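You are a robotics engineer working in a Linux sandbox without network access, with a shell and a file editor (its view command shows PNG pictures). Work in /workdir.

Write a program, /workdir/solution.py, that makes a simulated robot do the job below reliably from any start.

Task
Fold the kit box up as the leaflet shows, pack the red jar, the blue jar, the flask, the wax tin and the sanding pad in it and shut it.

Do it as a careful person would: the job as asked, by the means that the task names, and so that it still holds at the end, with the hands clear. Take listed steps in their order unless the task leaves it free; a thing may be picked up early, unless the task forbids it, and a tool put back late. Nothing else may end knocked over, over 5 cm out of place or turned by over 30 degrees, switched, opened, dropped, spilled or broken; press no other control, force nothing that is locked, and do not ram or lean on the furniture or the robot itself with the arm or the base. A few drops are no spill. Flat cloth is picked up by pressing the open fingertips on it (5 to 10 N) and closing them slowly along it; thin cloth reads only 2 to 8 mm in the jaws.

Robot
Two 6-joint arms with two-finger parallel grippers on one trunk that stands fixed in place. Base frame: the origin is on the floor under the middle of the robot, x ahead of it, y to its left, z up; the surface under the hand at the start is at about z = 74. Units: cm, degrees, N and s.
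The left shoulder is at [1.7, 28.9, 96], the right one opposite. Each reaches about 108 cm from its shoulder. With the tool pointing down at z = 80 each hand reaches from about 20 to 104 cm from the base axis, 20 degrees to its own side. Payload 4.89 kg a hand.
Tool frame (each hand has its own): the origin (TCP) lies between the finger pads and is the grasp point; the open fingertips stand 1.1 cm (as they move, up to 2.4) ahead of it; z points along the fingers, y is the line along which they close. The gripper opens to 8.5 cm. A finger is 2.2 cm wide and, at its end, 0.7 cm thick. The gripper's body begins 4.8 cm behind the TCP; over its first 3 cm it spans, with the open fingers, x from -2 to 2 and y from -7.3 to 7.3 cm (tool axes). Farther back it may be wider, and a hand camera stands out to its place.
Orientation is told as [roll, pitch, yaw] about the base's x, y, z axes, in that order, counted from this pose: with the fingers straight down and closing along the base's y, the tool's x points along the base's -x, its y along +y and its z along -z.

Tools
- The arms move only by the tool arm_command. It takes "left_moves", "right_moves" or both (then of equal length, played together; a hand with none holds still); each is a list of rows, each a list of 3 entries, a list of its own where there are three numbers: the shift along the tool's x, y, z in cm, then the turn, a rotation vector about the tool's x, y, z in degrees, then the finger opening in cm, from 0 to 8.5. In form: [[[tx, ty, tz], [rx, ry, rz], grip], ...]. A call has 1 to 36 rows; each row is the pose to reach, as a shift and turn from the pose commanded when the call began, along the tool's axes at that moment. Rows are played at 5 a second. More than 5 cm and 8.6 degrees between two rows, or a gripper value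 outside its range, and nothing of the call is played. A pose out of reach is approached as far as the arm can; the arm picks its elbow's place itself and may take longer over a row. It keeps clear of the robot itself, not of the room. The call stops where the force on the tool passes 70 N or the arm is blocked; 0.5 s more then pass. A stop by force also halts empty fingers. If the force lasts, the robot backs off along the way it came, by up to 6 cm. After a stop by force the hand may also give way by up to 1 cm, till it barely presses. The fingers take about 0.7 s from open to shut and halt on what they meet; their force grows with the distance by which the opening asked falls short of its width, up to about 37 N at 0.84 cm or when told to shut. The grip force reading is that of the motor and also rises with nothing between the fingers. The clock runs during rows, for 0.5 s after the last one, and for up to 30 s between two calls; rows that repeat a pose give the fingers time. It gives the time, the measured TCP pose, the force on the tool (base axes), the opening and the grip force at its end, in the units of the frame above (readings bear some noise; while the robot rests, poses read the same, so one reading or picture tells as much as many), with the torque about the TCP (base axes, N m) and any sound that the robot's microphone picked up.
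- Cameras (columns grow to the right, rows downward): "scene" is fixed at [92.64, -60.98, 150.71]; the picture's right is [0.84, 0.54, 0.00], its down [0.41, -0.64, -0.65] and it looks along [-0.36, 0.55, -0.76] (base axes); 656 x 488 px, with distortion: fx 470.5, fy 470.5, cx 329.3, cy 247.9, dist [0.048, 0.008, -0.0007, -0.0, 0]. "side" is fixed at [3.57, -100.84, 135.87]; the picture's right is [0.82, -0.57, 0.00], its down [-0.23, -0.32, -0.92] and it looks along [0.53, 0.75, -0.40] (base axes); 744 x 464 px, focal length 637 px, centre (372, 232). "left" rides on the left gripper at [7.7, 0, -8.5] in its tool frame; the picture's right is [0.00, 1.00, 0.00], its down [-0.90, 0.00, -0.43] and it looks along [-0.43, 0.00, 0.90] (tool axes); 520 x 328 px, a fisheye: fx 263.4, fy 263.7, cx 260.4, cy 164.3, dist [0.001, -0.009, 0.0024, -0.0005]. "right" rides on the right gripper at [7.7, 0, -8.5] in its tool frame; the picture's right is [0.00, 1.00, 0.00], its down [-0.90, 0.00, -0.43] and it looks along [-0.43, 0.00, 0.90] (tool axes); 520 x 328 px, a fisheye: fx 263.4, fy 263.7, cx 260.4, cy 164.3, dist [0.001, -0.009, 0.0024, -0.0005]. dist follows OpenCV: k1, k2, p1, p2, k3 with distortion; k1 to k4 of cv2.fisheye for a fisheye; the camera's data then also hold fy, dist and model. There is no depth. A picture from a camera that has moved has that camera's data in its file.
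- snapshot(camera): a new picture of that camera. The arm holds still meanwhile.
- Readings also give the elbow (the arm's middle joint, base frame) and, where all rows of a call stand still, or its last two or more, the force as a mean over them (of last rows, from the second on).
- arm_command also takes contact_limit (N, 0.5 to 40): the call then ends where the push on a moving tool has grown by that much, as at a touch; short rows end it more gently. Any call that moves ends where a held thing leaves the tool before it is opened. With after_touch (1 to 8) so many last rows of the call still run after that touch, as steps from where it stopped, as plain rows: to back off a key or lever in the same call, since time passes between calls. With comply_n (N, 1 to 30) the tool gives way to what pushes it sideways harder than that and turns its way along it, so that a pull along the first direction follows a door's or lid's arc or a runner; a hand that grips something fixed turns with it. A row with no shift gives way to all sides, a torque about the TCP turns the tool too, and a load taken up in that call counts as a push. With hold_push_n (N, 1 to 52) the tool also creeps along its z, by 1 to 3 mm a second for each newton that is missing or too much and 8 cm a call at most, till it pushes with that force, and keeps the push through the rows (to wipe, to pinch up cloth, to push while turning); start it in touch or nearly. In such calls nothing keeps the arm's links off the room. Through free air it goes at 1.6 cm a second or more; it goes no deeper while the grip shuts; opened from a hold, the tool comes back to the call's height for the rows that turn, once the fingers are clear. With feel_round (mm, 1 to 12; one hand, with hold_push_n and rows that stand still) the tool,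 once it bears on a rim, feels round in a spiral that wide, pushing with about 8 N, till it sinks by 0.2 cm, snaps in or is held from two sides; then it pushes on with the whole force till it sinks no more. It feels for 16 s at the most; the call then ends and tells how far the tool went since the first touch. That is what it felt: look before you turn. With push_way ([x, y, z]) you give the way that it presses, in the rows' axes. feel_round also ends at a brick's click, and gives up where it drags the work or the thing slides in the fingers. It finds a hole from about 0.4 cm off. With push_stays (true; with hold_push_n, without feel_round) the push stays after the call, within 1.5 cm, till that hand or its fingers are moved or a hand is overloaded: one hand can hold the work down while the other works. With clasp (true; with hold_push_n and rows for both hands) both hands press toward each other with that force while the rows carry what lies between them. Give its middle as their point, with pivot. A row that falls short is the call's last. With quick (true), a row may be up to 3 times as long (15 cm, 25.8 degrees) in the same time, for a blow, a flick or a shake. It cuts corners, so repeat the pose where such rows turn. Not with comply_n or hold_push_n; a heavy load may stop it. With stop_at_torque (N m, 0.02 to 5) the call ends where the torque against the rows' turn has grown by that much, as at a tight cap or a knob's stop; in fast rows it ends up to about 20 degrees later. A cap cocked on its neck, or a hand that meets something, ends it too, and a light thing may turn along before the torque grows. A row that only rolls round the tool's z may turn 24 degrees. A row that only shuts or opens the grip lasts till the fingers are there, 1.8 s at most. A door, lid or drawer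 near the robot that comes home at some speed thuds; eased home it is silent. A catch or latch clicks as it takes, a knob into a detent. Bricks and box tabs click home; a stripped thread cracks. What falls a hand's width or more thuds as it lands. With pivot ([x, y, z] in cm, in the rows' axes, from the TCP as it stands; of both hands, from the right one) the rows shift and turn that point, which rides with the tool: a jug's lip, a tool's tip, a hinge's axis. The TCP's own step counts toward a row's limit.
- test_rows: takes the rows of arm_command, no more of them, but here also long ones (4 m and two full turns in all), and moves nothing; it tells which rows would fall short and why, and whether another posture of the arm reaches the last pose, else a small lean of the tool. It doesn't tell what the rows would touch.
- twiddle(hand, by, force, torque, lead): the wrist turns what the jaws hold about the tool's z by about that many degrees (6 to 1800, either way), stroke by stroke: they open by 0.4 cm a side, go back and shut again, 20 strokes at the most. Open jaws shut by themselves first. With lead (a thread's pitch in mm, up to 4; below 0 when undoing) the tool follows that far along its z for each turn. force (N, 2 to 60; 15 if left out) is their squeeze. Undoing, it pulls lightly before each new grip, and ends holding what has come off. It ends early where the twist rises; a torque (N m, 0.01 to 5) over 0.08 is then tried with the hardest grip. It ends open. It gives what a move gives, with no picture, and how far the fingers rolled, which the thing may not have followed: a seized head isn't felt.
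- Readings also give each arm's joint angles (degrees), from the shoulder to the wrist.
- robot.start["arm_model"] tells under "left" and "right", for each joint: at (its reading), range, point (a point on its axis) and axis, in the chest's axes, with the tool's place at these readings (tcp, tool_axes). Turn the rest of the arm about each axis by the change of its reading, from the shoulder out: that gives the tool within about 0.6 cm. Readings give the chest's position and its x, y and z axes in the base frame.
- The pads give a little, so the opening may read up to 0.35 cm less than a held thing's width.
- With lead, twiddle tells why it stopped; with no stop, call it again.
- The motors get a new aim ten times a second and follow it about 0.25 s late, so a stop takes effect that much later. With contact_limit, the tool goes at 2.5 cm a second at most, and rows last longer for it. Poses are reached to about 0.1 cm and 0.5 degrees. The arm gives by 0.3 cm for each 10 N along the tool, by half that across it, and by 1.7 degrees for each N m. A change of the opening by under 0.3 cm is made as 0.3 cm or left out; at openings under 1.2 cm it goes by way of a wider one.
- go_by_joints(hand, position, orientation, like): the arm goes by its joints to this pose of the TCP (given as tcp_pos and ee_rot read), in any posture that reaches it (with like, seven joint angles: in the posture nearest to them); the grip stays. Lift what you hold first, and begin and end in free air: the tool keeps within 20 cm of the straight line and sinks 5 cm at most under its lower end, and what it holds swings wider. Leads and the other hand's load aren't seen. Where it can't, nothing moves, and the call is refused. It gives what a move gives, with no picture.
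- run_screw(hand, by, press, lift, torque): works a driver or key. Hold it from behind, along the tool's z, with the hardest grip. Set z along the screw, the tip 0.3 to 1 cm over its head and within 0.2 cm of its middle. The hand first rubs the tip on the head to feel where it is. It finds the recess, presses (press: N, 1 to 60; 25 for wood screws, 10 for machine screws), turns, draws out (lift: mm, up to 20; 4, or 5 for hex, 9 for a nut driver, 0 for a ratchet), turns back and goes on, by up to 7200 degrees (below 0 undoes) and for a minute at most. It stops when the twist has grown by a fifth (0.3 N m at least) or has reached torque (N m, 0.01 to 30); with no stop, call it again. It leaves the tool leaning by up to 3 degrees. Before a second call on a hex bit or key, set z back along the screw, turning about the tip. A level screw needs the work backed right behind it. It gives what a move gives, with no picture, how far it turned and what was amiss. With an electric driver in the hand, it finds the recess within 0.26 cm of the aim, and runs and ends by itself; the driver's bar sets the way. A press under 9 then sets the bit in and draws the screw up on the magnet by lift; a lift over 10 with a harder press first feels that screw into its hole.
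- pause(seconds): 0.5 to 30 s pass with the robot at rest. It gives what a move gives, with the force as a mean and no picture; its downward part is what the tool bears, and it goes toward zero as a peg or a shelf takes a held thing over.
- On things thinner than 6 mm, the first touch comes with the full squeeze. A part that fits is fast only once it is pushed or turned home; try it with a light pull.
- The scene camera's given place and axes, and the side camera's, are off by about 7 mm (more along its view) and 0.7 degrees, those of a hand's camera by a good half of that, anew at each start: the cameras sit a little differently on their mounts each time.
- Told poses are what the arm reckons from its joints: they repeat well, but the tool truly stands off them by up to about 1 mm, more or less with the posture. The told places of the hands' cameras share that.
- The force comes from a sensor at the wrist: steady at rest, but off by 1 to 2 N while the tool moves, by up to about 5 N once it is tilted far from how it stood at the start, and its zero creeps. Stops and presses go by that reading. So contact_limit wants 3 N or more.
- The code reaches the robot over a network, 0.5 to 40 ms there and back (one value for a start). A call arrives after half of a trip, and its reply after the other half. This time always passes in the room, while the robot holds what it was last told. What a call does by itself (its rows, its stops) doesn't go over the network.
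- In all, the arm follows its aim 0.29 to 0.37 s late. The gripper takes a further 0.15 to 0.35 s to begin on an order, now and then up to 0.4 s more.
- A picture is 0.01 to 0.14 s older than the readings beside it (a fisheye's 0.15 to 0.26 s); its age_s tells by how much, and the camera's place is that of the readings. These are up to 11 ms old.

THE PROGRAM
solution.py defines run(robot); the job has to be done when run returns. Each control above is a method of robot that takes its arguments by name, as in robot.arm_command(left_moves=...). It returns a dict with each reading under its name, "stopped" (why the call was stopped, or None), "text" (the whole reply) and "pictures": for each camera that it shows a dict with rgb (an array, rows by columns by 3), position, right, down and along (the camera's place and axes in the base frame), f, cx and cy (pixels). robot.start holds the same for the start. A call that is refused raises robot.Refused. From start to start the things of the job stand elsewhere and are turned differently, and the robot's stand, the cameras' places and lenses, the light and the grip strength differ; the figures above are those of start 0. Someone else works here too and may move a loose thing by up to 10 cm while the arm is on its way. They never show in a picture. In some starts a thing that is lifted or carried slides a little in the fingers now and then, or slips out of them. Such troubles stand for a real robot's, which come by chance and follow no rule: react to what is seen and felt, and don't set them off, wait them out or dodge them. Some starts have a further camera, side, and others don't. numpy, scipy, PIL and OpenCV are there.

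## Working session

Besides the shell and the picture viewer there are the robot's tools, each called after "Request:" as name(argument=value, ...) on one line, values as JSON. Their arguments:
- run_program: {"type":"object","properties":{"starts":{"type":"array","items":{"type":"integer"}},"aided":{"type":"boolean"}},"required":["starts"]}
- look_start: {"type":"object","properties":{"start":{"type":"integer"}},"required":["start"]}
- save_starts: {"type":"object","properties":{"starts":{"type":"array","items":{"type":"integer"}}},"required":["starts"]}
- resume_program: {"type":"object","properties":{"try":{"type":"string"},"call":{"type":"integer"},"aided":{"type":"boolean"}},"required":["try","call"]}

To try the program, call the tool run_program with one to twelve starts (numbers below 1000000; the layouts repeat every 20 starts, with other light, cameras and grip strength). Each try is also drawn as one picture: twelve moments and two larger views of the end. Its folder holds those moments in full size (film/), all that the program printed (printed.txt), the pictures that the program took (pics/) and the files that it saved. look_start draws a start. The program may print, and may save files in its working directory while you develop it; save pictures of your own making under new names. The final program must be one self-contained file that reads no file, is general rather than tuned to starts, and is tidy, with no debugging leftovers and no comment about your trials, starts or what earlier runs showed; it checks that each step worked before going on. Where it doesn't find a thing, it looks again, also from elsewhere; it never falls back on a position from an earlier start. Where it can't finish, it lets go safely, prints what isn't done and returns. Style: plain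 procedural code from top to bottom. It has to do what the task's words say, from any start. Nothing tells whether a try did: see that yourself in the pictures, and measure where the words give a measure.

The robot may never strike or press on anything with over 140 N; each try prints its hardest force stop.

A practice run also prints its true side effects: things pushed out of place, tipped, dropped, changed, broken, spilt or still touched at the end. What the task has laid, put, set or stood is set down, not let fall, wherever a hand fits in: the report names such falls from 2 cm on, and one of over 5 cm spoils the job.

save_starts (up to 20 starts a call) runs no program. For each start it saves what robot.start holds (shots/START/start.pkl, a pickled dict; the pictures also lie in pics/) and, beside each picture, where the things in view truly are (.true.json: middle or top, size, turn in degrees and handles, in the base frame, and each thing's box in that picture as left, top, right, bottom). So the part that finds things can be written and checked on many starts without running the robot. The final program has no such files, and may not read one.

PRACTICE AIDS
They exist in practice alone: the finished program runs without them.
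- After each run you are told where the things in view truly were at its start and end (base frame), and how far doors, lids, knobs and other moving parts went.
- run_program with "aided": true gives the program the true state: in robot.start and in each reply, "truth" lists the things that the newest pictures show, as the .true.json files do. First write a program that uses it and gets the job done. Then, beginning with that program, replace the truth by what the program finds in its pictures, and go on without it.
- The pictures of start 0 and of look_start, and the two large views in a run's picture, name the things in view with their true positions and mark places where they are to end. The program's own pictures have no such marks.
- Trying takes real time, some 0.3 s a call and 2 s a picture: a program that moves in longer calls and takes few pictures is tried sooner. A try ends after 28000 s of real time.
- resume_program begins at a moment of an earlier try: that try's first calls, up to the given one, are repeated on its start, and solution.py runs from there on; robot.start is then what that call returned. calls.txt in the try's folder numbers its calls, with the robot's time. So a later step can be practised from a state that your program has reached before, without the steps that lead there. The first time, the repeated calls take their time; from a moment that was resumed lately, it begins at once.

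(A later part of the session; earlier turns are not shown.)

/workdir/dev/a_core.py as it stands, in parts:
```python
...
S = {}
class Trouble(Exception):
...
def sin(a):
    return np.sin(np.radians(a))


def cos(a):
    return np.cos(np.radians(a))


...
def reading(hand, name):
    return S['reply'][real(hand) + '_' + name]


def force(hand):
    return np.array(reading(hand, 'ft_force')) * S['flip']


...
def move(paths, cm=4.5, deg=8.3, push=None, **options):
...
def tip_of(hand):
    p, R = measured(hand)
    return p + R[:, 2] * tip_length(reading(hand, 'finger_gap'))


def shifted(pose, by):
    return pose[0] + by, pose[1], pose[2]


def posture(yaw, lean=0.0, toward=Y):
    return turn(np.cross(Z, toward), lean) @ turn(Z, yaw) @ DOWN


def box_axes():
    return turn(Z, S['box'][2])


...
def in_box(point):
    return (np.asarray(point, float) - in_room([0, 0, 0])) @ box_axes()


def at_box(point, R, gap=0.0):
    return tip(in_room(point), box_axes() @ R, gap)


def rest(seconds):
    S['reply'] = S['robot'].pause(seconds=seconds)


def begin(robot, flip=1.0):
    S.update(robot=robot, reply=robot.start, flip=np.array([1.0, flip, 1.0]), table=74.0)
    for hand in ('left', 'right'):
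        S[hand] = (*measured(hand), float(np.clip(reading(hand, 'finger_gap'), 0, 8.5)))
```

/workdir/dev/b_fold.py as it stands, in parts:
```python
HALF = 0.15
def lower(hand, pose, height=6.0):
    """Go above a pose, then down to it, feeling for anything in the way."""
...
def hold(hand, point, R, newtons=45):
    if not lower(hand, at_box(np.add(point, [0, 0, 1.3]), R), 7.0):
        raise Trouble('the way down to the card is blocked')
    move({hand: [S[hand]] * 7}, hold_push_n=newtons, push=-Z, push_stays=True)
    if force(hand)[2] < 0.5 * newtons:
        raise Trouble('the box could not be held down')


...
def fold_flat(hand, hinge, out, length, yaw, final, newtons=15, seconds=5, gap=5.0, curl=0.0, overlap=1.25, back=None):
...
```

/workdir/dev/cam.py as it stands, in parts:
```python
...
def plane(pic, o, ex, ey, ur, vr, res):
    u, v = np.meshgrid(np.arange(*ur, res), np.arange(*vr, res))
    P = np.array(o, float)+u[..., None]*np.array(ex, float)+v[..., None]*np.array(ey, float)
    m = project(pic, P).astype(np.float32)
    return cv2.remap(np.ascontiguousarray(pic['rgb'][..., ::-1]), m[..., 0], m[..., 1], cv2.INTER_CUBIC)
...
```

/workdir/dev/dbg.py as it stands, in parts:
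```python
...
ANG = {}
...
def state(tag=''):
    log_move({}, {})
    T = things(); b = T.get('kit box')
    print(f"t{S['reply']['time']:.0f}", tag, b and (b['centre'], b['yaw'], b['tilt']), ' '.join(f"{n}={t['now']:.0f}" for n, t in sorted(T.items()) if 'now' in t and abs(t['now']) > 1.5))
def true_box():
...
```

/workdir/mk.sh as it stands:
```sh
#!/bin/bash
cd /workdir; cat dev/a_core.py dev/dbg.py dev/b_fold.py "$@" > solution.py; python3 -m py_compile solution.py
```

Request:
resume_program(try="031_start15", call=170, aided=true)

```text
start 15: the program crashed; ended at 385 s after 3 calls; force stops 0; side effects: none; picture: runs/032_start15/film.png
truly, at the start (base frame, cm): kit box middle [56.6, 5.5, 74.1], turned 8.0 degrees; red jar middle [78.9, -11.1, 75.5], turned -65.0 degrees; kit box inside top [56.6, 5.7, 74.3], turned 8.0 degrees; blue jar middle [43.4, -20.9, 75.5], turned 48.0 degrees; flask middle [54.0, -33.6, 75.1], turned -57.0 degrees; wax tin middle [74.2, 36.6, 75.0], turned 115.0 degrees; sanding pad middle [54.6, 47.4, 75.1], turned -166.0 degrees; kit box inner wall middle [59.0, -11.4, 74.1], turned to -0.0 degrees (shut 90.0, open 0.0); kit box wall top middle [58.6, -8.4, 74.1], turned to -0.0 degrees (shut 90.0, open 0.0); kit box lid middle [53.6, 26.6, 74.1], turned to 0.0 degrees (shut 90.0, open 0.0); kit box left front ear middle [45.9, -6.9, 74.1], turned to -0.0 degrees (shut 90.0, open 0.0); kit box back wall middle [55.1, 16.3, 74.1], turned to -0.0 degrees (shut 90.0, open 0.0); kit box front wall middle [58.2, -5.3, 74.1], turned to -0.0 degrees (shut 90.0, open 0.0); kit box left lid wing middle [42.3, 25.3, 74.1], turned to 0.0 degrees (shut 90.0, open 0.0); kit box left back ear middle [42.8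, 14.4, 74.1], turned to 0.0 degrees (shut 90.0, open 0.0); kit box lid flap middle [52.2, 36.5, 74.1], turned to 0.0 degrees (shut 90.0, open 0.0)
truly, at the end (base frame, cm): kit box middle [57.2, 6.3, 74.1], turned 6.0 degrees; red jar middle [78.9, -11.1, 75.5], turned -65.0 degrees; kit box inside top [57.2, 6.5, 74.3], turned 6.0 degrees; blue jar middle [43.4, -20.9, 75.5], turned 48.0 degrees; flask middle [54.0, -33.6, 75.1], turned -57.0 degrees; wax tin middle [74.2, 36.6, 75.0], turned 115.0 degrees; sanding pad middle [54.6, 47.4, 75.1], turned -166.0 degrees; kit box lid flap middle [54.7, 31.3, 88.5], turned to 56.5 degrees (shut 90.0, open 0.0); kit box wall top middle [58.0, -1.5, 79.6], turned to 93.9 degrees (shut 90.0, open 0.0); kit box front wall middle [58.0, -1.8, 76.9], turned to 89.5 degrees (shut 90.0, open 0.0); kit box inner wall middle [57.9, -1.1, 76.9], turned to 85.3 degrees (shut 90.0, open 0.0); kit box lid middle [55.3, 25.1, 81.8], turned to -0.3 degrees (shut 90.0, open 0.0); kit box left lid wing middle [46.4, 23.3, 83.7], turned to 93.0 degrees (shut 90.0, open 0.0); kit box left side middle [47.6, 5.3, 76.9], turned to 89.9 degrees (shut 90.0, open 0.0); kit box right lid wing middle [64.5, 25.1, 83.7], turned to 92.8 degrees (shut 90.0, open 0.0); kit box right side middle [66.8, 7.3, 76.9], turned to 89.7 degrees (shut 90.0, open 0.0)
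truly, parts that move: kit box inner wall turns from 90 (shut) to 0 (open) degrees: -0 at the start, -0 to 85.3 on the way, 85.3 at the end; kit box wall top turns from 90 (shut) to 0 (open) degrees: -0 at the start, -0 to 94.1 on the way, 93.9 at the end; kit box lid turns from 90 (shut) to 0 (open) degrees: 0 at the start, -0.3 to 9.5 on the way, -0.3 at the end; kit box left front ear turns from 90 (shut) to 0 (open) degrees: -0 at the start, -0 to -0 on the way, -0 at the end; kit box back wall turns from 90 (shut) to 0 (open) degrees: -0 at the start, -0.1 to 85.5 on the way, 36.9 at the end; kit box front wall turns from 90 (shut) to 0 (open) degrees: -0 at the start, -0 to 89.5 on the way, 89.5 at the end; kit box left lid wing turns from 90 (shut) to 0 (open) degrees: 0 at the start, 0 to 161 on the way, 93 at the end; kit box left back ear turns from 90 (shut) to 0 (open) degrees: 0 at the start, 0 to 89.3 on the way, 87.1 at the end
t378 start ([57.3, 5.7, 74.1], 6.0, 0) Lside=90 Lw=93 Rw=93 back=37 flap=56 front=90 inner=85 top=94
   t385 r tip [-4.45 -8.33  4.4 ] err [ 0.06 -0.02 -2.5 ] F [-0.8 -1.4  1.7] g 0.0 
Traceback (most recent call last):
  File "solution.py", line 400, in run
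    hold('right', [-4.5, -8.3, 5.6], posture(0, 35, -Y), 25)
    ~~~~^^^^^^^^^^^^^^^^^^^^^^^^^^^^^^^^^^^^^^^^^^^^^^^^^^^^
  File "solution.py", line 226, in hold
    raise Trouble('the box could not be held down')
<run_path>.Trouble: the box could not be held down
```

```bash
cd /workdir && python3 - <<'EOF'
s=open('dev/e14.py').read()
s=s.replace("""    hold('right', [-4.5, -8.3, 5.6], posture(0, 35, -Y), 25)
""","""    R = posture(0, 60, -Y)
    lower('right', at_box(np.array([-3, -7.95, 6.4]) - R[:, 1] * 1.5, R, 3.0), 4)
    move({'right': [S['right']] * 7}, hold_push_n=18, push=-Z, push_stays=True)
    print(force('right'), in_box(tip_of('right')) + R[:, 1] * 1.5, reading('right', 'finger_gap'))
""")
open('dev/e14.py','w').write(s)
EOF
./mk.sh dev/e14.py
```

```text
(no output)
```

Request:
resume_program(try="031_start15", call=170, aided=true)

```text
start 15: the program ran to its end; ended at 434 s after 20 calls; force stops 0; side effects: kitbox lid is still touched; picture: runs/033_start15/film.png
truly, at the start (base frame, cm): kit box middle [56.6, 5.5, 74.1], turned 8.0 degrees; red jar middle [78.9, -11.1, 75.5], turned -65.0 degrees; kit box inside top [56.6, 5.7, 74.3], turned 8.0 degrees; blue jar middle [43.4, -20.9, 75.5], turned 48.0 degrees; flask middle [54.0, -33.6, 75.1], turned -57.0 degrees; wax tin middle [74.2, 36.6, 75.0], turned 115.0 degrees; sanding pad middle [54.6, 47.4, 75.1], turned -166.0 degrees; kit box inner wall middle [59.0, -11.4, 74.1], turned to -0.0 degrees (shut 90.0, open 0.0); kit box wall top middle [58.6, -8.4, 74.1], turned to -0.0 degrees (shut 90.0, open 0.0); kit box lid middle [53.6, 26.6, 74.1], turned to 0.0 degrees (shut 90.0, open 0.0); kit box left front ear middle [45.9, -6.9, 74.1], turned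 to -0.0 degrees (shut 90.0, open 0.0); kit box back wall middle [55.1, 16.3, 74.1], turned to -0.0 degrees (shut 90.0, open 0.0); kit box front wall middle [58.2, -5.3, 74.1], turned to -0.0 degrees (shut 90.0, open 0.0); kit box left lid wing middle [42.3, 25.3, 74.1], turned to 0.0 degrees (shut 90.0, open 0.0); kit box left back ear middle [42.8, 14.4, 74.1], turned to 0.0 degrees (shut 90.0, open 0.0); kit box lid flap middle [52.2, 36.5, 74.1], turned to 0.0 degrees (shut 90.0, open 0.0)
truly, at the end (base frame, cm): kit box middle [57.9, 1.2, 74.2], turned 5.0 degrees; red jar middle [78.9, -11.1, 75.5], turned -65.0 degrees; blue jar middle [43.4, -20.9, 75.5], turned 48.0 degrees; flask middle [54.0, -33.6, 75.1], turned -57.0 degrees; wax tin middle [74.2, 36.6, 75.0], turned 115.0 degrees; sanding pad middle [54.6, 47.4, 75.1], turned -166.0 degrees; kit box lid flap middle [58.0, 0.4, 92.6], turned to 57.1 degrees (shut 90.0, open 0.0); kit box wall top middle [58.5, -6.6, 79.6], turned to 94.0 degrees (shut 90.0, open 0.0); kit box front wall middle [58.6, -6.9, 76.9], turned to 89.5 degrees (shut 90.0, open 0.0); kit box inner wall middle [58.5, -6.2, 76.9], turned to 85.3 degrees (shut 90.0, open 0.0); kit box lid middle [57.4, 6.7, 86.0], turned to 45.4 degrees (shut 90.0, open 0.0); kit box right lid wing middle [66.8, 5.5, 85.2], turned to 90.5 degrees (shut 90.0, open 0.0); kit box left side middle [48.3, 0.4, 76.9], turned to 89.9 degrees (shut 90.0, open 0.0); kit box left lid wing middle [48.5, 3.9, 85.2], turned to 90.8 degrees (shut 90.0, open 0.0); kit box right side middle [67.5, 2.1, 76.9], turned to 89.8 degrees (shut 90.0, open 0.0); kit box right back ear middle [63.9, 9.7, 76.9], turned to 88.8 degrees (shut 90.0, open 0.0)
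truly, parts that move: kit box inner wall turns from 90 (shut) to 0 (open) degrees: -0 at the start, -0 to 85.3 on the way, 85.3 at the end; kit box wall top turns from 90 (shut) to 0 (open) degrees: -0 at the start, -0 to 94.1 on the way, 94 at the end; kit box lid turns from 90 (shut) to 0 (open) degrees: 0 at the start, 0 to 70.1 on the way, 45.4 at the end; kit box left front ear turns from 90 (shut) to 0 (open) degrees: -0 at the start, -0 to 90.9 on the way, 89.6 at the end; kit box back wall turns from 90 (shut) to 0 (open) degrees: -0 at the start, -0 to 36.9 on the way, 36.9 at the end; kit box front wall turns from 90 (shut) to 0 (open) degrees: -0 at the start, -0 to 90.6 on the way, 89.5 at the end; kit box left lid wing turns from 90 (shut) to 0 (open) degrees: 0 at the start, 0 to 93 on the way, 90.8 at the end; kit box left back ear turns from 90 (shut) to 0 (open) degrees: 0 at the start, 0 to 0 on the way, 0 at the end
t378 start ([57.3, 5.7, 74.1], 6.0, 0) Lfe=90 Lw=93 Rw=93 back=37 flap=56 front=90 inner=85 top=94
[-5.2 -4.  17.6] [-2.96 -7.96  5.58] 3.2
t384 front held ([57.3, 5.7, 74.1], 6.0, 0) Lfe=90 Lside=90 Lw=93 Rw=93 flap=56 front=90 inner=85 top=94
t390 close [ 2.5  2.3 -0.1] ([57.3, 5.7, 74.2], 6.0, 0) Lfe=90 Lside=90 Lw=93 Rw=93 flap=56 front=90 inner=85 lid=39 top=94
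t392 cup 42 [ 1.8  2.2 -0.5] [-3.  -4.7 17.3] ([57.3, 5.7, 74.2], 6.0, 0) Lfe=90 Lside=90 Lw=93 Rw=93 flap=56 front=90 inner=85 lid=41 top=94
t394 cup 44 [1.6 1.5 0.8] [-2.7 -4.7 17.4] ([57.3, 5.7, 74.2], 6.0, 0) Lfe=90 Lside=90 Lw=93 Rw=93 flap=56 front=90 inner=85 lid=42 top=94
t395 cup 46 [1.2 1.2 0.9] [-2.5 -5.3 17.2] ([57.3, 5.7, 74.2], 6.0, 1) Lfe=90 Lside=90 Lw=93 Rw=93 flap=56 front=90 inner=85 lid=45 top=94
t396 cup 48 [0.8 0.3 1.3] [-3.  -4.4 17.6] ([57.4, 5.7, 74.2], 6.0, 0) Lfe=90 Lside=90 Lw=93 Rw=93 flap=56 front=90 inner=85 lid=46 top=94
t398 cup 50 [0.9 0.8 1.2] [-1.4 -2.8 17.3] ([57.4, 5.7, 74.2], 6.0, 0) Lfe=90 Lside=90 Lw=93 Rw=93 flap=59 front=90 inner=85 lid=48 top=94
t400 cup 52 [ 1.2 -0.8  4.6] [-1.3 -2.5 17.6] ([57.4, 5.7, 74.1], 6.0, 0) Lfe=90 Lside=90 Lw=93 Rw=93 flap=67 front=90 inner=85 lid=51 top=94
t401 cup 55 [-2.  -0.8 10.3] [-1.2 -2.2 16.8] ([57.4, 5.7, 74.1], 6.0, 0) Lfe=90 Lside=90 Rside=90 Rw=93 flap=73 front=90 inner=85 lid=57 top=94
t402 cup 62 [-1.  -6.6 21.2] [-0.4 -2.2 16.5] ([57.4, 5.7, 74.1], 6.0, 0) Lfe=90 Lside=90 Rside=90 Rw=92 flap=74 front=90 inner=85 lid=62 top=94
t403 cup 68 [ 0.6 -9.1 23. ] [-1.1 -2.1 18.9] ([57.4, 5.7, 74.1], 6.0, 0) Lfe=90 Lside=90 Rside=90 Rw=92 flap=73 front=90 inner=85 lid=65 top=94
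t404 cup 72 [  2.2 -12.4  24. ] [-1.1 -2.1 18.9] ([57.4, 5.7, 74.1], 6.0, 0) Lfe=90 Lside=90 Rside=90 Rw=91 flap=71 front=90 inner=85 lid=67 top=94
t405 cup 76 [  1.  -17.5  25.4] [-1.  -0.6 18.7] ([57.4, 5.7, 74.1], 6.0, 0) Lfe=90 Lside=90 Rside=90 Rw=91 flap=66 front=90 inner=85 lid=70 top=94
t412 released ([57.5, 5.5, 75.6], 6.0, 10) Lfe=91 Lside=90 Lw=91 Rw=90 flap=93 front=91 inner=85 lid=35 top=94
   t414 r tip [ -3.5  -13.04   8.03] err [-0.23  3.53 -3.68] F [-1.6 -3.5  1. ] g 3.04 stopped in row 7 (left hand): the held thing left the tool; the comman
t434 rested ([57.9, 1.2, 74.2], 5.0, 0) Lfe=90 Lside=90 Lw=91 Rw=90 flap=57 front=90 inner=85 lid=45 top=94
{'flap': 57.1, 'lid': 45.4, 'top': 94.0, 'Lw': 90.8, 'Rw': 90.5, 'front': 89.5, 'inner': 85.3, 'Lfe': 89.6, 'back': 36.9, 'Lside': 89.9, 'Rside': 89.7}
```

```bash
cd /workdir && ls runs/033_start15/film; python3 -c "
import cv2,glob,numpy as np
f=sorted(glob.glob('runs/033_start15/film/*.png'))
a=[cv2.imread(x) for x in f[4:10]]
print(a[0].shape)
cv2.imwrite('/tmp/a.png',np.vstack([np.hstack(a[:2]),np.hstack(a[2:4]),np.hstack(a[4:6])]))"
```

```text
00_377s.png
01_377s.png
02_398s.png
03_398s.png
04_398s.png
05_398s.png
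06_434s.png
07_434s.png
08_434s.png
09_434s.png
10_434s.png
11_434s.png
(400, 640, 3)
```

View /tmp/a.png

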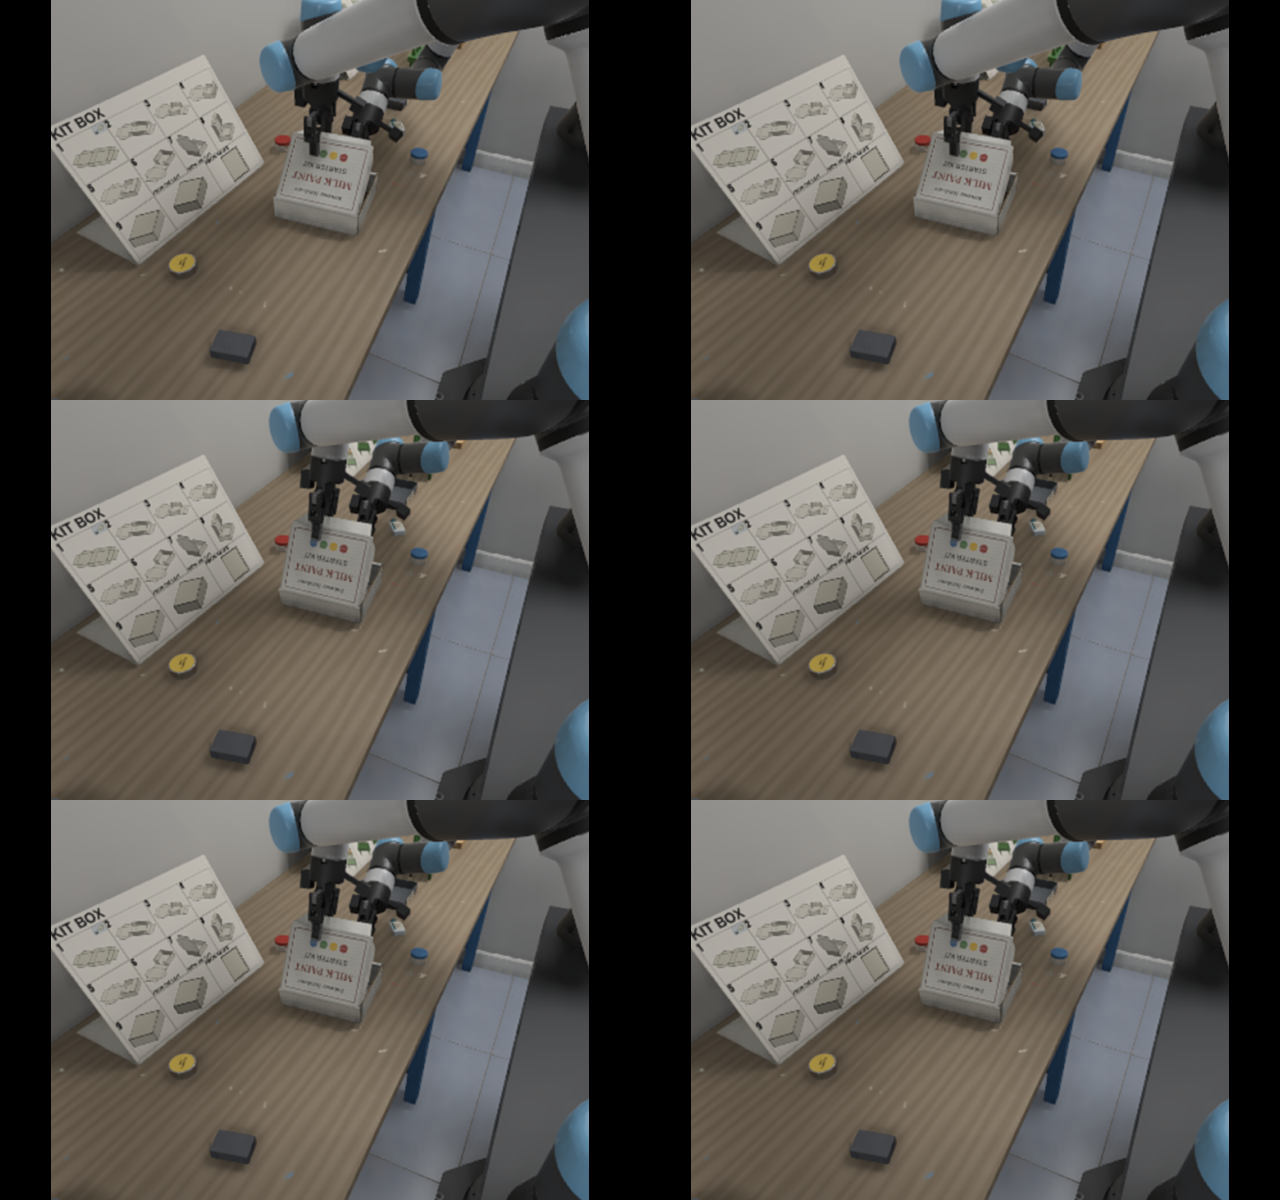

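```bash
cd /workdir && sed -n '171,175p' runs/033_start15/calls.txt; cat > dev/e15.py <<'EOF'


def lid_point(wall, lid, along):
    a = wall + lid
    bend = np.array([0, 8.16 + 5.49 * cos(wall), HALF + 5.49 * sin(wall)])
    return bend + along * np.array([0, cos(a), sin(a)]) + HALF * np.array([0, sin(a), -cos(a)])


def lid_push(wall, lid, along, lean, gap=7.0):
    """The front finger of the open hand bears on the lid."""
    R = posture(0, lean, Y)
    thick = 0.7 if wall + lid + lean < 180 else 0.0
    return at_box(lid_point(wall, lid, along) + R[:, 1] * (gap / 2 + thick), R, gap)


def lid_cup(lid, along, low, clear=0.0):
    a, b = lid_point(90, lid, along), np.array([0, 8.31 + clear, low])
    R = posture(0, np.degrees(np.arctan2(a[2] - b[2], b[1] - a[1])), Y)
    return at_box((a + b) / 2, R, np.linalg.norm(b - a))


def run(robot):
    begin(robot)
    S['box'] = true_box()
    state('front held')
    move({'left': [lid_push(25, 0, 17, 50), lid_push(30, 0, 13, 50)]})
    move({'left': [lid_push(a, 0, s, 50) for a, s in ((40, 13), (50, 13), (60, 12.5), (70, 12), (80, 10), (90, 8))]}, cm=2)
    state(f'up {force("left")}')
    move({'left': [lid_push(90, a, s, 50) for a, s in ((10, 7), (20, 6.3), (30, 6), (40, 5.6))]}, cm=1)
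    state(f'close {force("left")}')
    for a, clear in ((50, 0.4), (57, 0.1), (62, 0.0)):
        move({'left': lid_cup(a, 5.4, 3.6, clear)}, cm=0.7)
        state(f'cup {a} {force("left")}')
    move({'right': shifted(S['right'], box_axes() @ [0, -4, 2.5])})
    R = posture(90, 10, -Y)
    def horn(y, z): return at_box([0, y - 1.1, z], R)
    move({'right': [at_box([0, -16, 9], posture(0, 30, -Y)), horn(-14, 9.5), horn(-10.6, 9.5)]})
    state(f'near {force("right")}')
    for y, z in ((-9.6, 9.1), (-8.6, 8.2), (-7.8, 7.2), (-7.15, 6.3)):
        move({'right': horn(y, z)}, cm=0.5)
        state(f'horn {y} {force("right")} {force("left")}')
    move({'right': [S['right']] * 5}, hold_push_n=10, push=-Z, push_stays=True)
    for a in (68, 73, 78, 83):
        move({'left': lid_cup(a, 5.8, 3.4)}, cm=0.7)
        state(f'cup {a} {force("left")} {force("right")}')
        if np.linalg.norm(force('left')) > 30: raise Trouble('jam')
    move({'right': shifted(S['right'], box_axes() @ [0, -5, 5])})
    for a in (88, 93):
        move({'left': lid_cup(a, 6.5, 3.2)}, cm=0.7)
        state(f'cup {a} {force("left")}')
    rest(3)
    move({'left': shifted(S['left'], box_axes() @ [0, 3, 8])}, cm=1)
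    state('released')
    rest(25)
    state('rested')
    print(ANG)
EOF
./mk.sh dev/e15.py
```

```text
171 379.8 s arm_command
172 382.1 s arm_command
173 384.2 s arm_command
174 387.7 s arm_command
175 390.0 s arm_command
```

Request:
resume_program(try="033_start15", call=173, aided=true)

```text
start 15: the program ran to its end; ended at 449 s after 23 calls; force stops 0; side effects: none; picture: runs/034_start15/film.png
truly, at the start (base frame, cm): kit box middle [56.6, 5.5, 74.1], turned 8.0 degrees; red jar middle [78.9, -11.1, 75.5], turned -65.0 degrees; kit box inside top [56.6, 5.7, 74.3], turned 8.0 degrees; blue jar middle [43.4, -20.9, 75.5], turned 48.0 degrees; flask middle [54.0, -33.6, 75.1], turned -57.0 degrees; wax tin middle [74.2, 36.6, 75.0], turned 115.0 degrees; sanding pad middle [54.6, 47.4, 75.1], turned -166.0 degrees; kit box inner wall middle [59.0, -11.4, 74.1], turned to -0.0 degrees (shut 90.0, open 0.0); kit box wall top middle [58.6, -8.4, 74.1], turned to -0.0 degrees (shut 90.0, open 0.0); kit box lid middle [53.6, 26.6, 74.1], turned to 0.0 degrees (shut 90.0, open 0.0); kit box left front ear middle [45.9, -6.9, 74.1], turned to -0.0 degrees (shut 90.0, open 0.0); kit box back wall middle [55.1, 16.3, 74.1], turned to -0.0 degrees (shut 90.0, open 0.0); kit box front wall middle [58.2, -5.3, 74.1], turned to -0.0 degrees (shut 90.0, open 0.0); kit box left lid wing middle [42.3, 25.3, 74.1], turned to 0.0 degrees (shut 90.0, open 0.0); kit box left back ear middle [42.8, 14.4, 74.1], turned to 0.0 degrees (shut 90.0, open 0.0); kit box lid flap middle [52.2, 36.5, 74.1], turned to 0.0 degrees (shut 90.0, open 0.0)
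truly, at the end (base frame, cm): kit box middle [57.5, 4.3, 74.2], turned 6.0 degrees; red jar middle [78.9, -11.1, 75.5], turned -65.0 degrees; blue jar middle [43.4, -20.9, 75.5], turned 48.0 degrees; flask middle [54.0, -33.6, 75.1], turned -57.0 degrees; wax tin middle [74.2, 36.6, 75.0], turned 115.0 degrees; sanding pad middle [54.6, 47.4, 75.1], turned -166.0 degrees; kit box wall top middle [58.3, -3.5, 79.6], turned to 94.1 degrees (shut 90.0, open 0.0); kit box front wall middle [58.3, -3.8, 76.9], turned to 89.5 degrees (shut 90.0, open 0.0); kit box inner wall middle [58.3, -3.1, 76.9], turned to 85.2 degrees (shut 90.0, open 0.0); kit box lid flap middle [58.2, -2.7, 77.1], turned to 86.6 degrees (shut 90.0, open 0.0); kit box back wall middle [56.6, 12.5, 76.9], turned to 87.8 degrees (shut 90.0, open 0.0); kit box lid middle [57.4, 5.0, 79.5], turned to 93.2 degrees (shut 90.0, open 0.0); kit box right back ear middle [63.3, 12.8, 76.9], turned to 89.5 degrees (shut 90.0, open 0.0); kit box left back ear middle [49.9, 11.4, 76.9], turned to 89.5 degrees (shut 90.0, open 0.0); kit box right lid wing middle [66.5, 5.7, 77.4], turned to 92.8 degrees (shut 90.0, open 0.0); kit box left lid wing middle [48.4, 3.7, 77.4], turned to 92.9 degrees (shut 90.0, open 0.0)
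truly, parts that move: kit box inner wall turns from 90 (shut) to 0 (open) degrees: -0 at the start, -0 to 85.2 on the way, 85.2 at the end; kit box wall top turns from 90 (shut) to 0 (open) degrees: -0 at the start, -0 to 94.1 on the way, 94.1 at the end; kit box lid turns from 90 (shut) to 0 (open) degrees: 0 at the start, 0 to 93.2 on the way, 93.2 at the end; kit box left front ear turns from 90 (shut) to 0 (open) degrees: -0 at the start, -0 to 89.6 on the way, 89.6 at the end; kit box back wall turns from 90 (shut) to 0 (open) degrees: -0 at the start, -0 to 90.5 on the way, 87.8 at the end; kit box front wall turns from 90 (shut) to 0 (open) degrees: -0 at the start, -0 to 89.5 on the way, 89.5 at the end; kit box left lid wing turns from 90 (shut) to 0 (open) degrees: 0 at the start, 0 to 93 on the way, 92.9 at the end; kit box left back ear turns from 90 (shut) to 0 (open) degrees: 0 at the start, 0 to 90.1 on the way, 89.5 at the end
ront=90 inner=85 lid=5 top=94
t391 close [2.1 3.6 0. ] ([57.3, 5.7, 74.2], 6.0, 0) Lbe=90 Lfe=90 Lw=93 Rbe=90 back=90 front=90 inner=85 lid=38 top=94
t393 cup 50 [2.3 3.3 0.7] ([57.3, 5.7, 74.2], 6.0, 0) Lbe=90 Lfe=90 Rbe=90 Rw=93 back=90 front=90 inner=85 lid=47 top=94
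t394 cup 57 [1.2 3.1 0.3] ([57.3, 5.7, 74.2], 6.0, 0) Lbe=90 Lfe=90 Rbe=90 back=90 flap=56 front=90 inner=85 lid=54 top=94
t396 cup 62 [0.6 2.1 1.3] ([57.3, 5.7, 74.1], 6.0, 0) Lbe=90 Lfe=90 Rbe=90 back=90 flap=56 front=90 inner=85 lid=60 top=94
   t402 r tip [ -0.   -11.65   8.92] err [-0.01  0.09 -0.57] F [ 0.8 -0.6  1.4] g 0.0 
t402 near [ 0.8 -0.6  1.4] ([57.4, 4.8, 74.1], 6.0, 0) Lbe=90 Lfe=90 Rbe=90 back=90 flap=56 front=90 inner=85 lid=56 top=94
t403 horn -9.6 [ 0.2 -0.6  0.2] [1.6 1.2 1.5] ([57.4, 4.8, 74.1], 6.0, 0) Lbe=90 Lfe=90 Rbe=90 back=90 flap=56 front=90 inner=85 lid=56 top=94
t404 horn -8.6 [-0.4 -2.4  1.1] [1.1 3.2 3.1] ([57.4, 4.8, 74.1], 6.0, 0) Lbe=90 Lfe=90 Rbe=90 back=90 flap=68 front=90 inner=85 lid=54 top=94
t405 horn -7.8 [ 0.4 -2.8  1.3] [1.3 3.  3.3] ([57.4, 4.8, 74.1], 6.0, 0) Lbe=90 Lfe=90 Rbe=90 back=90 flap=83 front=90 inner=85 lid=54 top=94
t406 horn -7.15 [-0.4 -2.3  2.7] [2.2 2.2 1.6] ([57.4, 4.8, 74.1], 6.0, 0) Lbe=90 Lfe=90 Rbe=90 back=90 flap=94 front=90 inner=85 lid=56 top=94
t410 cup 68 [-0.5  4.4  8. ] [-1.7 -2.4 10.5] ([57.4, 4.9, 74.1], 6.0, 0) Lbe=90 Lfe=90 Rbe=90 back=90 flap=95 front=90 inner=85 lid=57 top=94
t411 cup 73 [ 0.5  4.1 10. ] [-1.2 -2.1 10.4] ([57.4, 4.9, 74.1], 6.0, 0) Lbe=90 Lfe=90 Rbe=90 back=90 flap=103 front=90 inner=85 lid=62 top=94
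t413 cup 78 [1.3 3.1 7.6] [-1.4 -2.3 10.3] ([57.4, 4.9, 74.1], 6.0, 0) Lbe=90 Lfe=90 Rbe=90 back=90 flap=110 front=90 inner=85 lid=70 top=94
t414 cup 83 [-1.5  2.4  8. ] [-1.4 -2.2 10.4] ([57.4, 4.9, 74.1], 6.0, 0) Lbe=90 Lfe=90 Rbe=90 back=90 flap=111 front=90 inner=85 lid=76 top=94
t417 cup 88 [0.  1.6 2.8] ([57.5, 4.3, 74.1], 6.0, 0) Lbe=90 Rbe=90 Rw=93 back=90 flap=94 front=90 inner=85 lid=86 top=94
t418 cup 93 [0.5 1.6 2.7] ([57.5, 4.3, 74.1], 6.0, 0) Lbe=90 Rbe=90 Rw=93 back=90 flap=90 front=90 inner=85 lid=90 top=94
t424 released ([57.5, 4.3, 74.2], 6.0, 0) Lbe=90 Lfe=90 Rbe=90 back=88 flap=87 front=90 inner=85 lid=93 top=94
t449 rested ([57.5, 4.3, 74.2], 6.0, 0) Lbe=90 Lfe=90 Rbe=90 back=88 flap=87 front=90 inner=85 lid=93 top=94
{'top': 94.1, 'front': 89.5, 'inner': 85.2, 'flap': 86.6, 'Lfe': 89.6, 'lid': 93.2, 'Lw': 93.0, 'Lside': 89.9, 'Rw': 92.8, 'back': 87.8, 'Rbe': 89.5, 'Lbe': 89.5}
```

```bash
cd /workdir
python3 - <<'EOF'
import json,glob,pickle,numpy as np,cv2,sys
sys.path.insert(0,'dev')
from cam import *
ims=[]
for s in range(20):
    st=pickle.load(open(f'shots/{s}/start.pkl','rb'))
    pic=st['pictures']['scene']
    im=plane(pic,[0,0,74],[0,-1,0],[-1,0,0],(-65,65),(-115,-25),0.33)
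    cv2.putText(im,str(s)+(' side' if 'side' in st['pictures'] else ''),(5,20),0,0.7,(0,255,255),2)
    ims.append(im)
cv2.imwrite('/tmp/a.png',np.vstack([np.hstack(ims[i*4:i*4+4]) for i in range(5)]))
print(ims[0].shape)
EOF
```

```text
(273, 394, 3)
```

View /tmp/a.png

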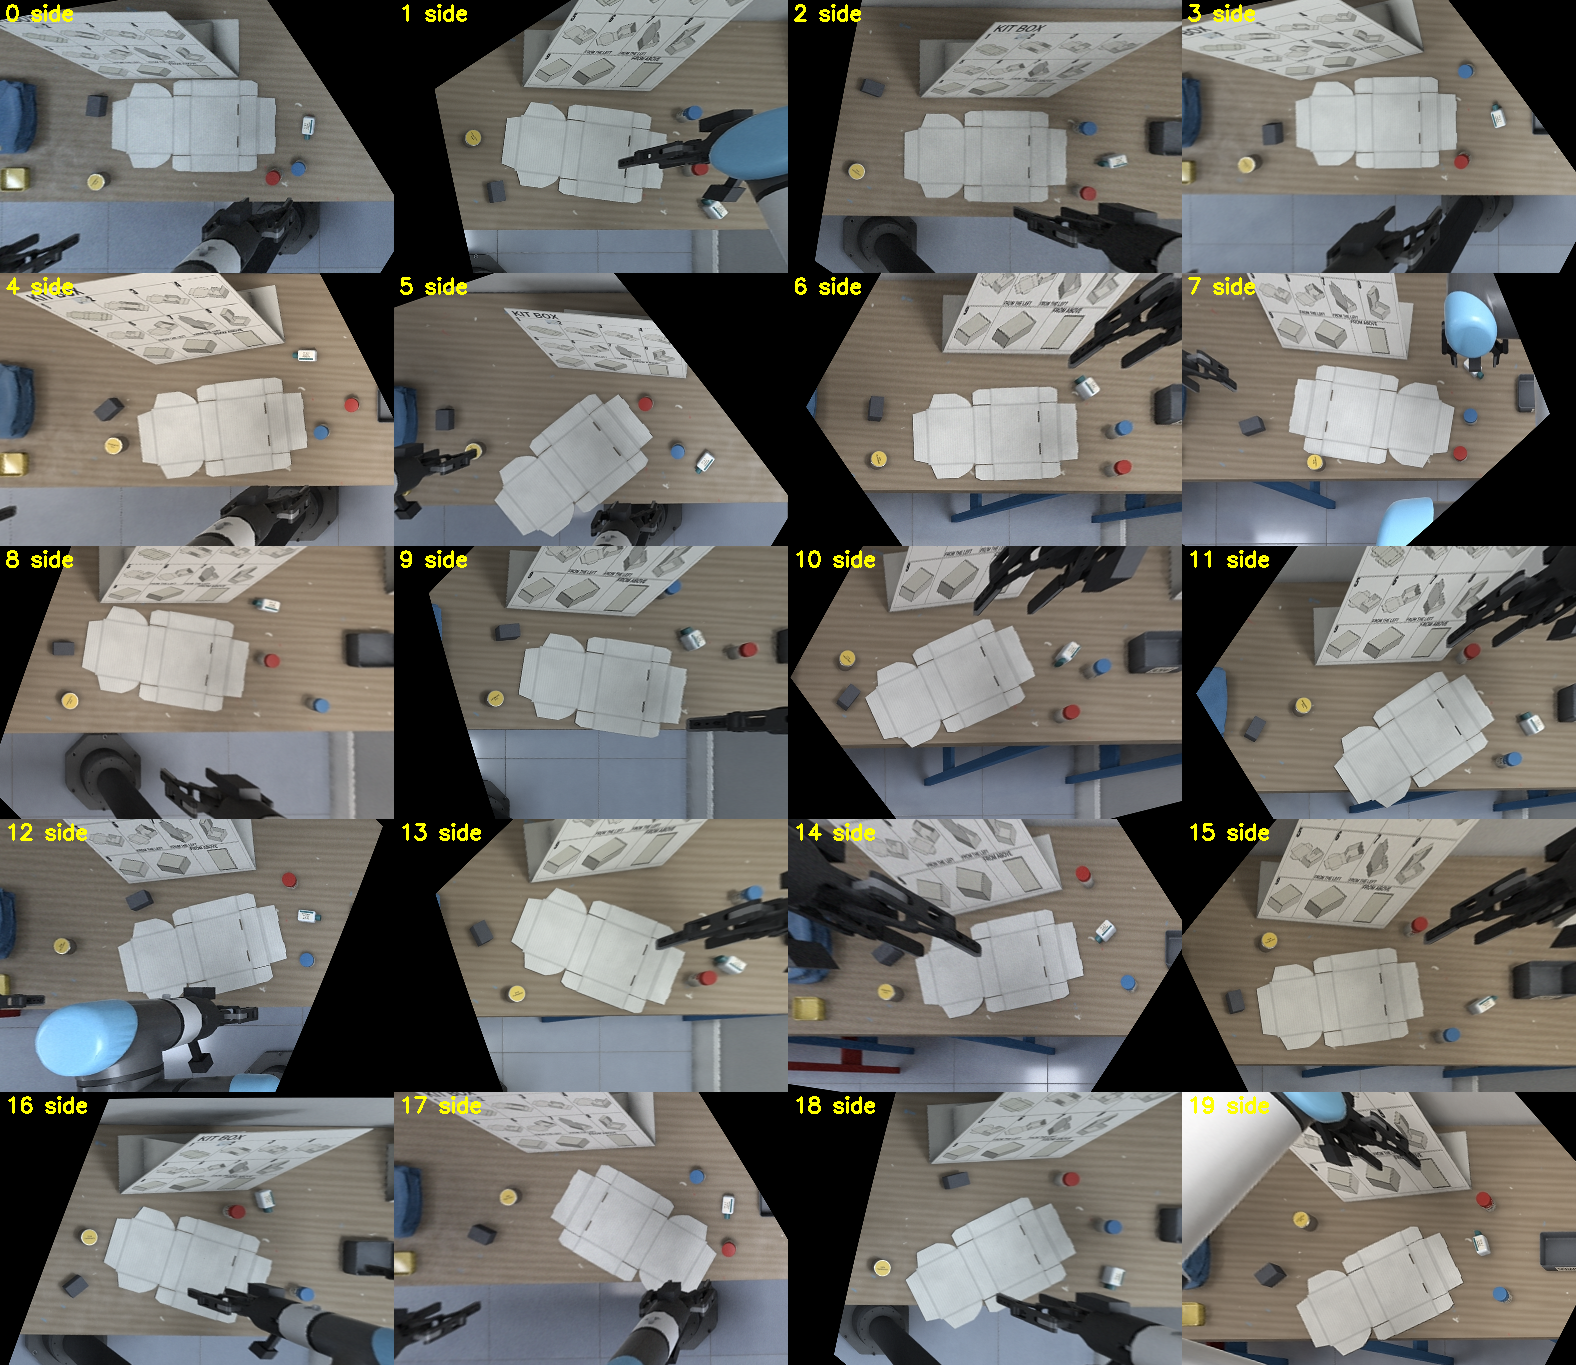

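```bash
cd /workdir && cat > dev/e16.py <<'EOF'


def run(robot):
    begin(robot)
    S['box'] = true_box()
    state('start')
    move({'left': at_box([0, 24, 14], posture(-90), 0), 'right': at_box([0, -3, 14], posture(90, 15, -Y))})
    S['box'] = true_box()
    hold('right', [0, 0, 0], posture(90, 15, -Y), 50)
    for name, R, gap in (('closed', posture(-90), 0), ('open', posture(-90), 6), ('leanx', posture(-90, 15, Y), 0), ('leany', posture(-90, 15, X), 0)):
        move({'left': at_box([-3, 22, 1.3], R, gap)})
        zero = force('left')
        move({'left': [S['left']] * 5}, hold_push_n=10, push=-Z)
        b0 = true_box()
        move({'left': shifted(S['left'], box_axes() @ X * 3)}, cm=0.3, hold_push_n=10, push=-Z)
        F = force('left') - zero
        print(name, F, 'mu', round(np.hypot(F[0], F[1]) / F[2], 2), true_box() - b0)
        move({'left': shifted(S['left'], Z * 4)})
    move({'right': shifted(S['right'], Z * 5)})
    S['box'] = true_box()
    move({'right': at_box([0, 0, 1.3], posture(90))})
    zero = force('right')
    move({'right': [S['right']] * 5}, hold_push_n=15, push=-Z)
    b0 = true_box()
    move({'right': shifted(S['right'], box_axes() @ -X * 2)}, cm=0.2, hold_push_n=15, push=-Z)
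    F = force('right') - zero
    print('drag', F, 'mu', round(np.hypot(F[0], F[1]) / F[2], 2), true_box() - b0)
    move({'right': shifted(S['right'], Z * 5), 'left': at_box([-10, 28, 10], posture(-90), 5)})
    S['box'] = true_box()
    hold('right', [0, 15.5, 0], posture(90, 15, -Y), 45)
    S['box'] = true_box()
    fold_flat('left', -X * 9.22 + Y * 23, -X, 4.25, -90, 168, seconds=4)
EOF
./mk.sh dev/e16.py
```

```text
(no output)
```

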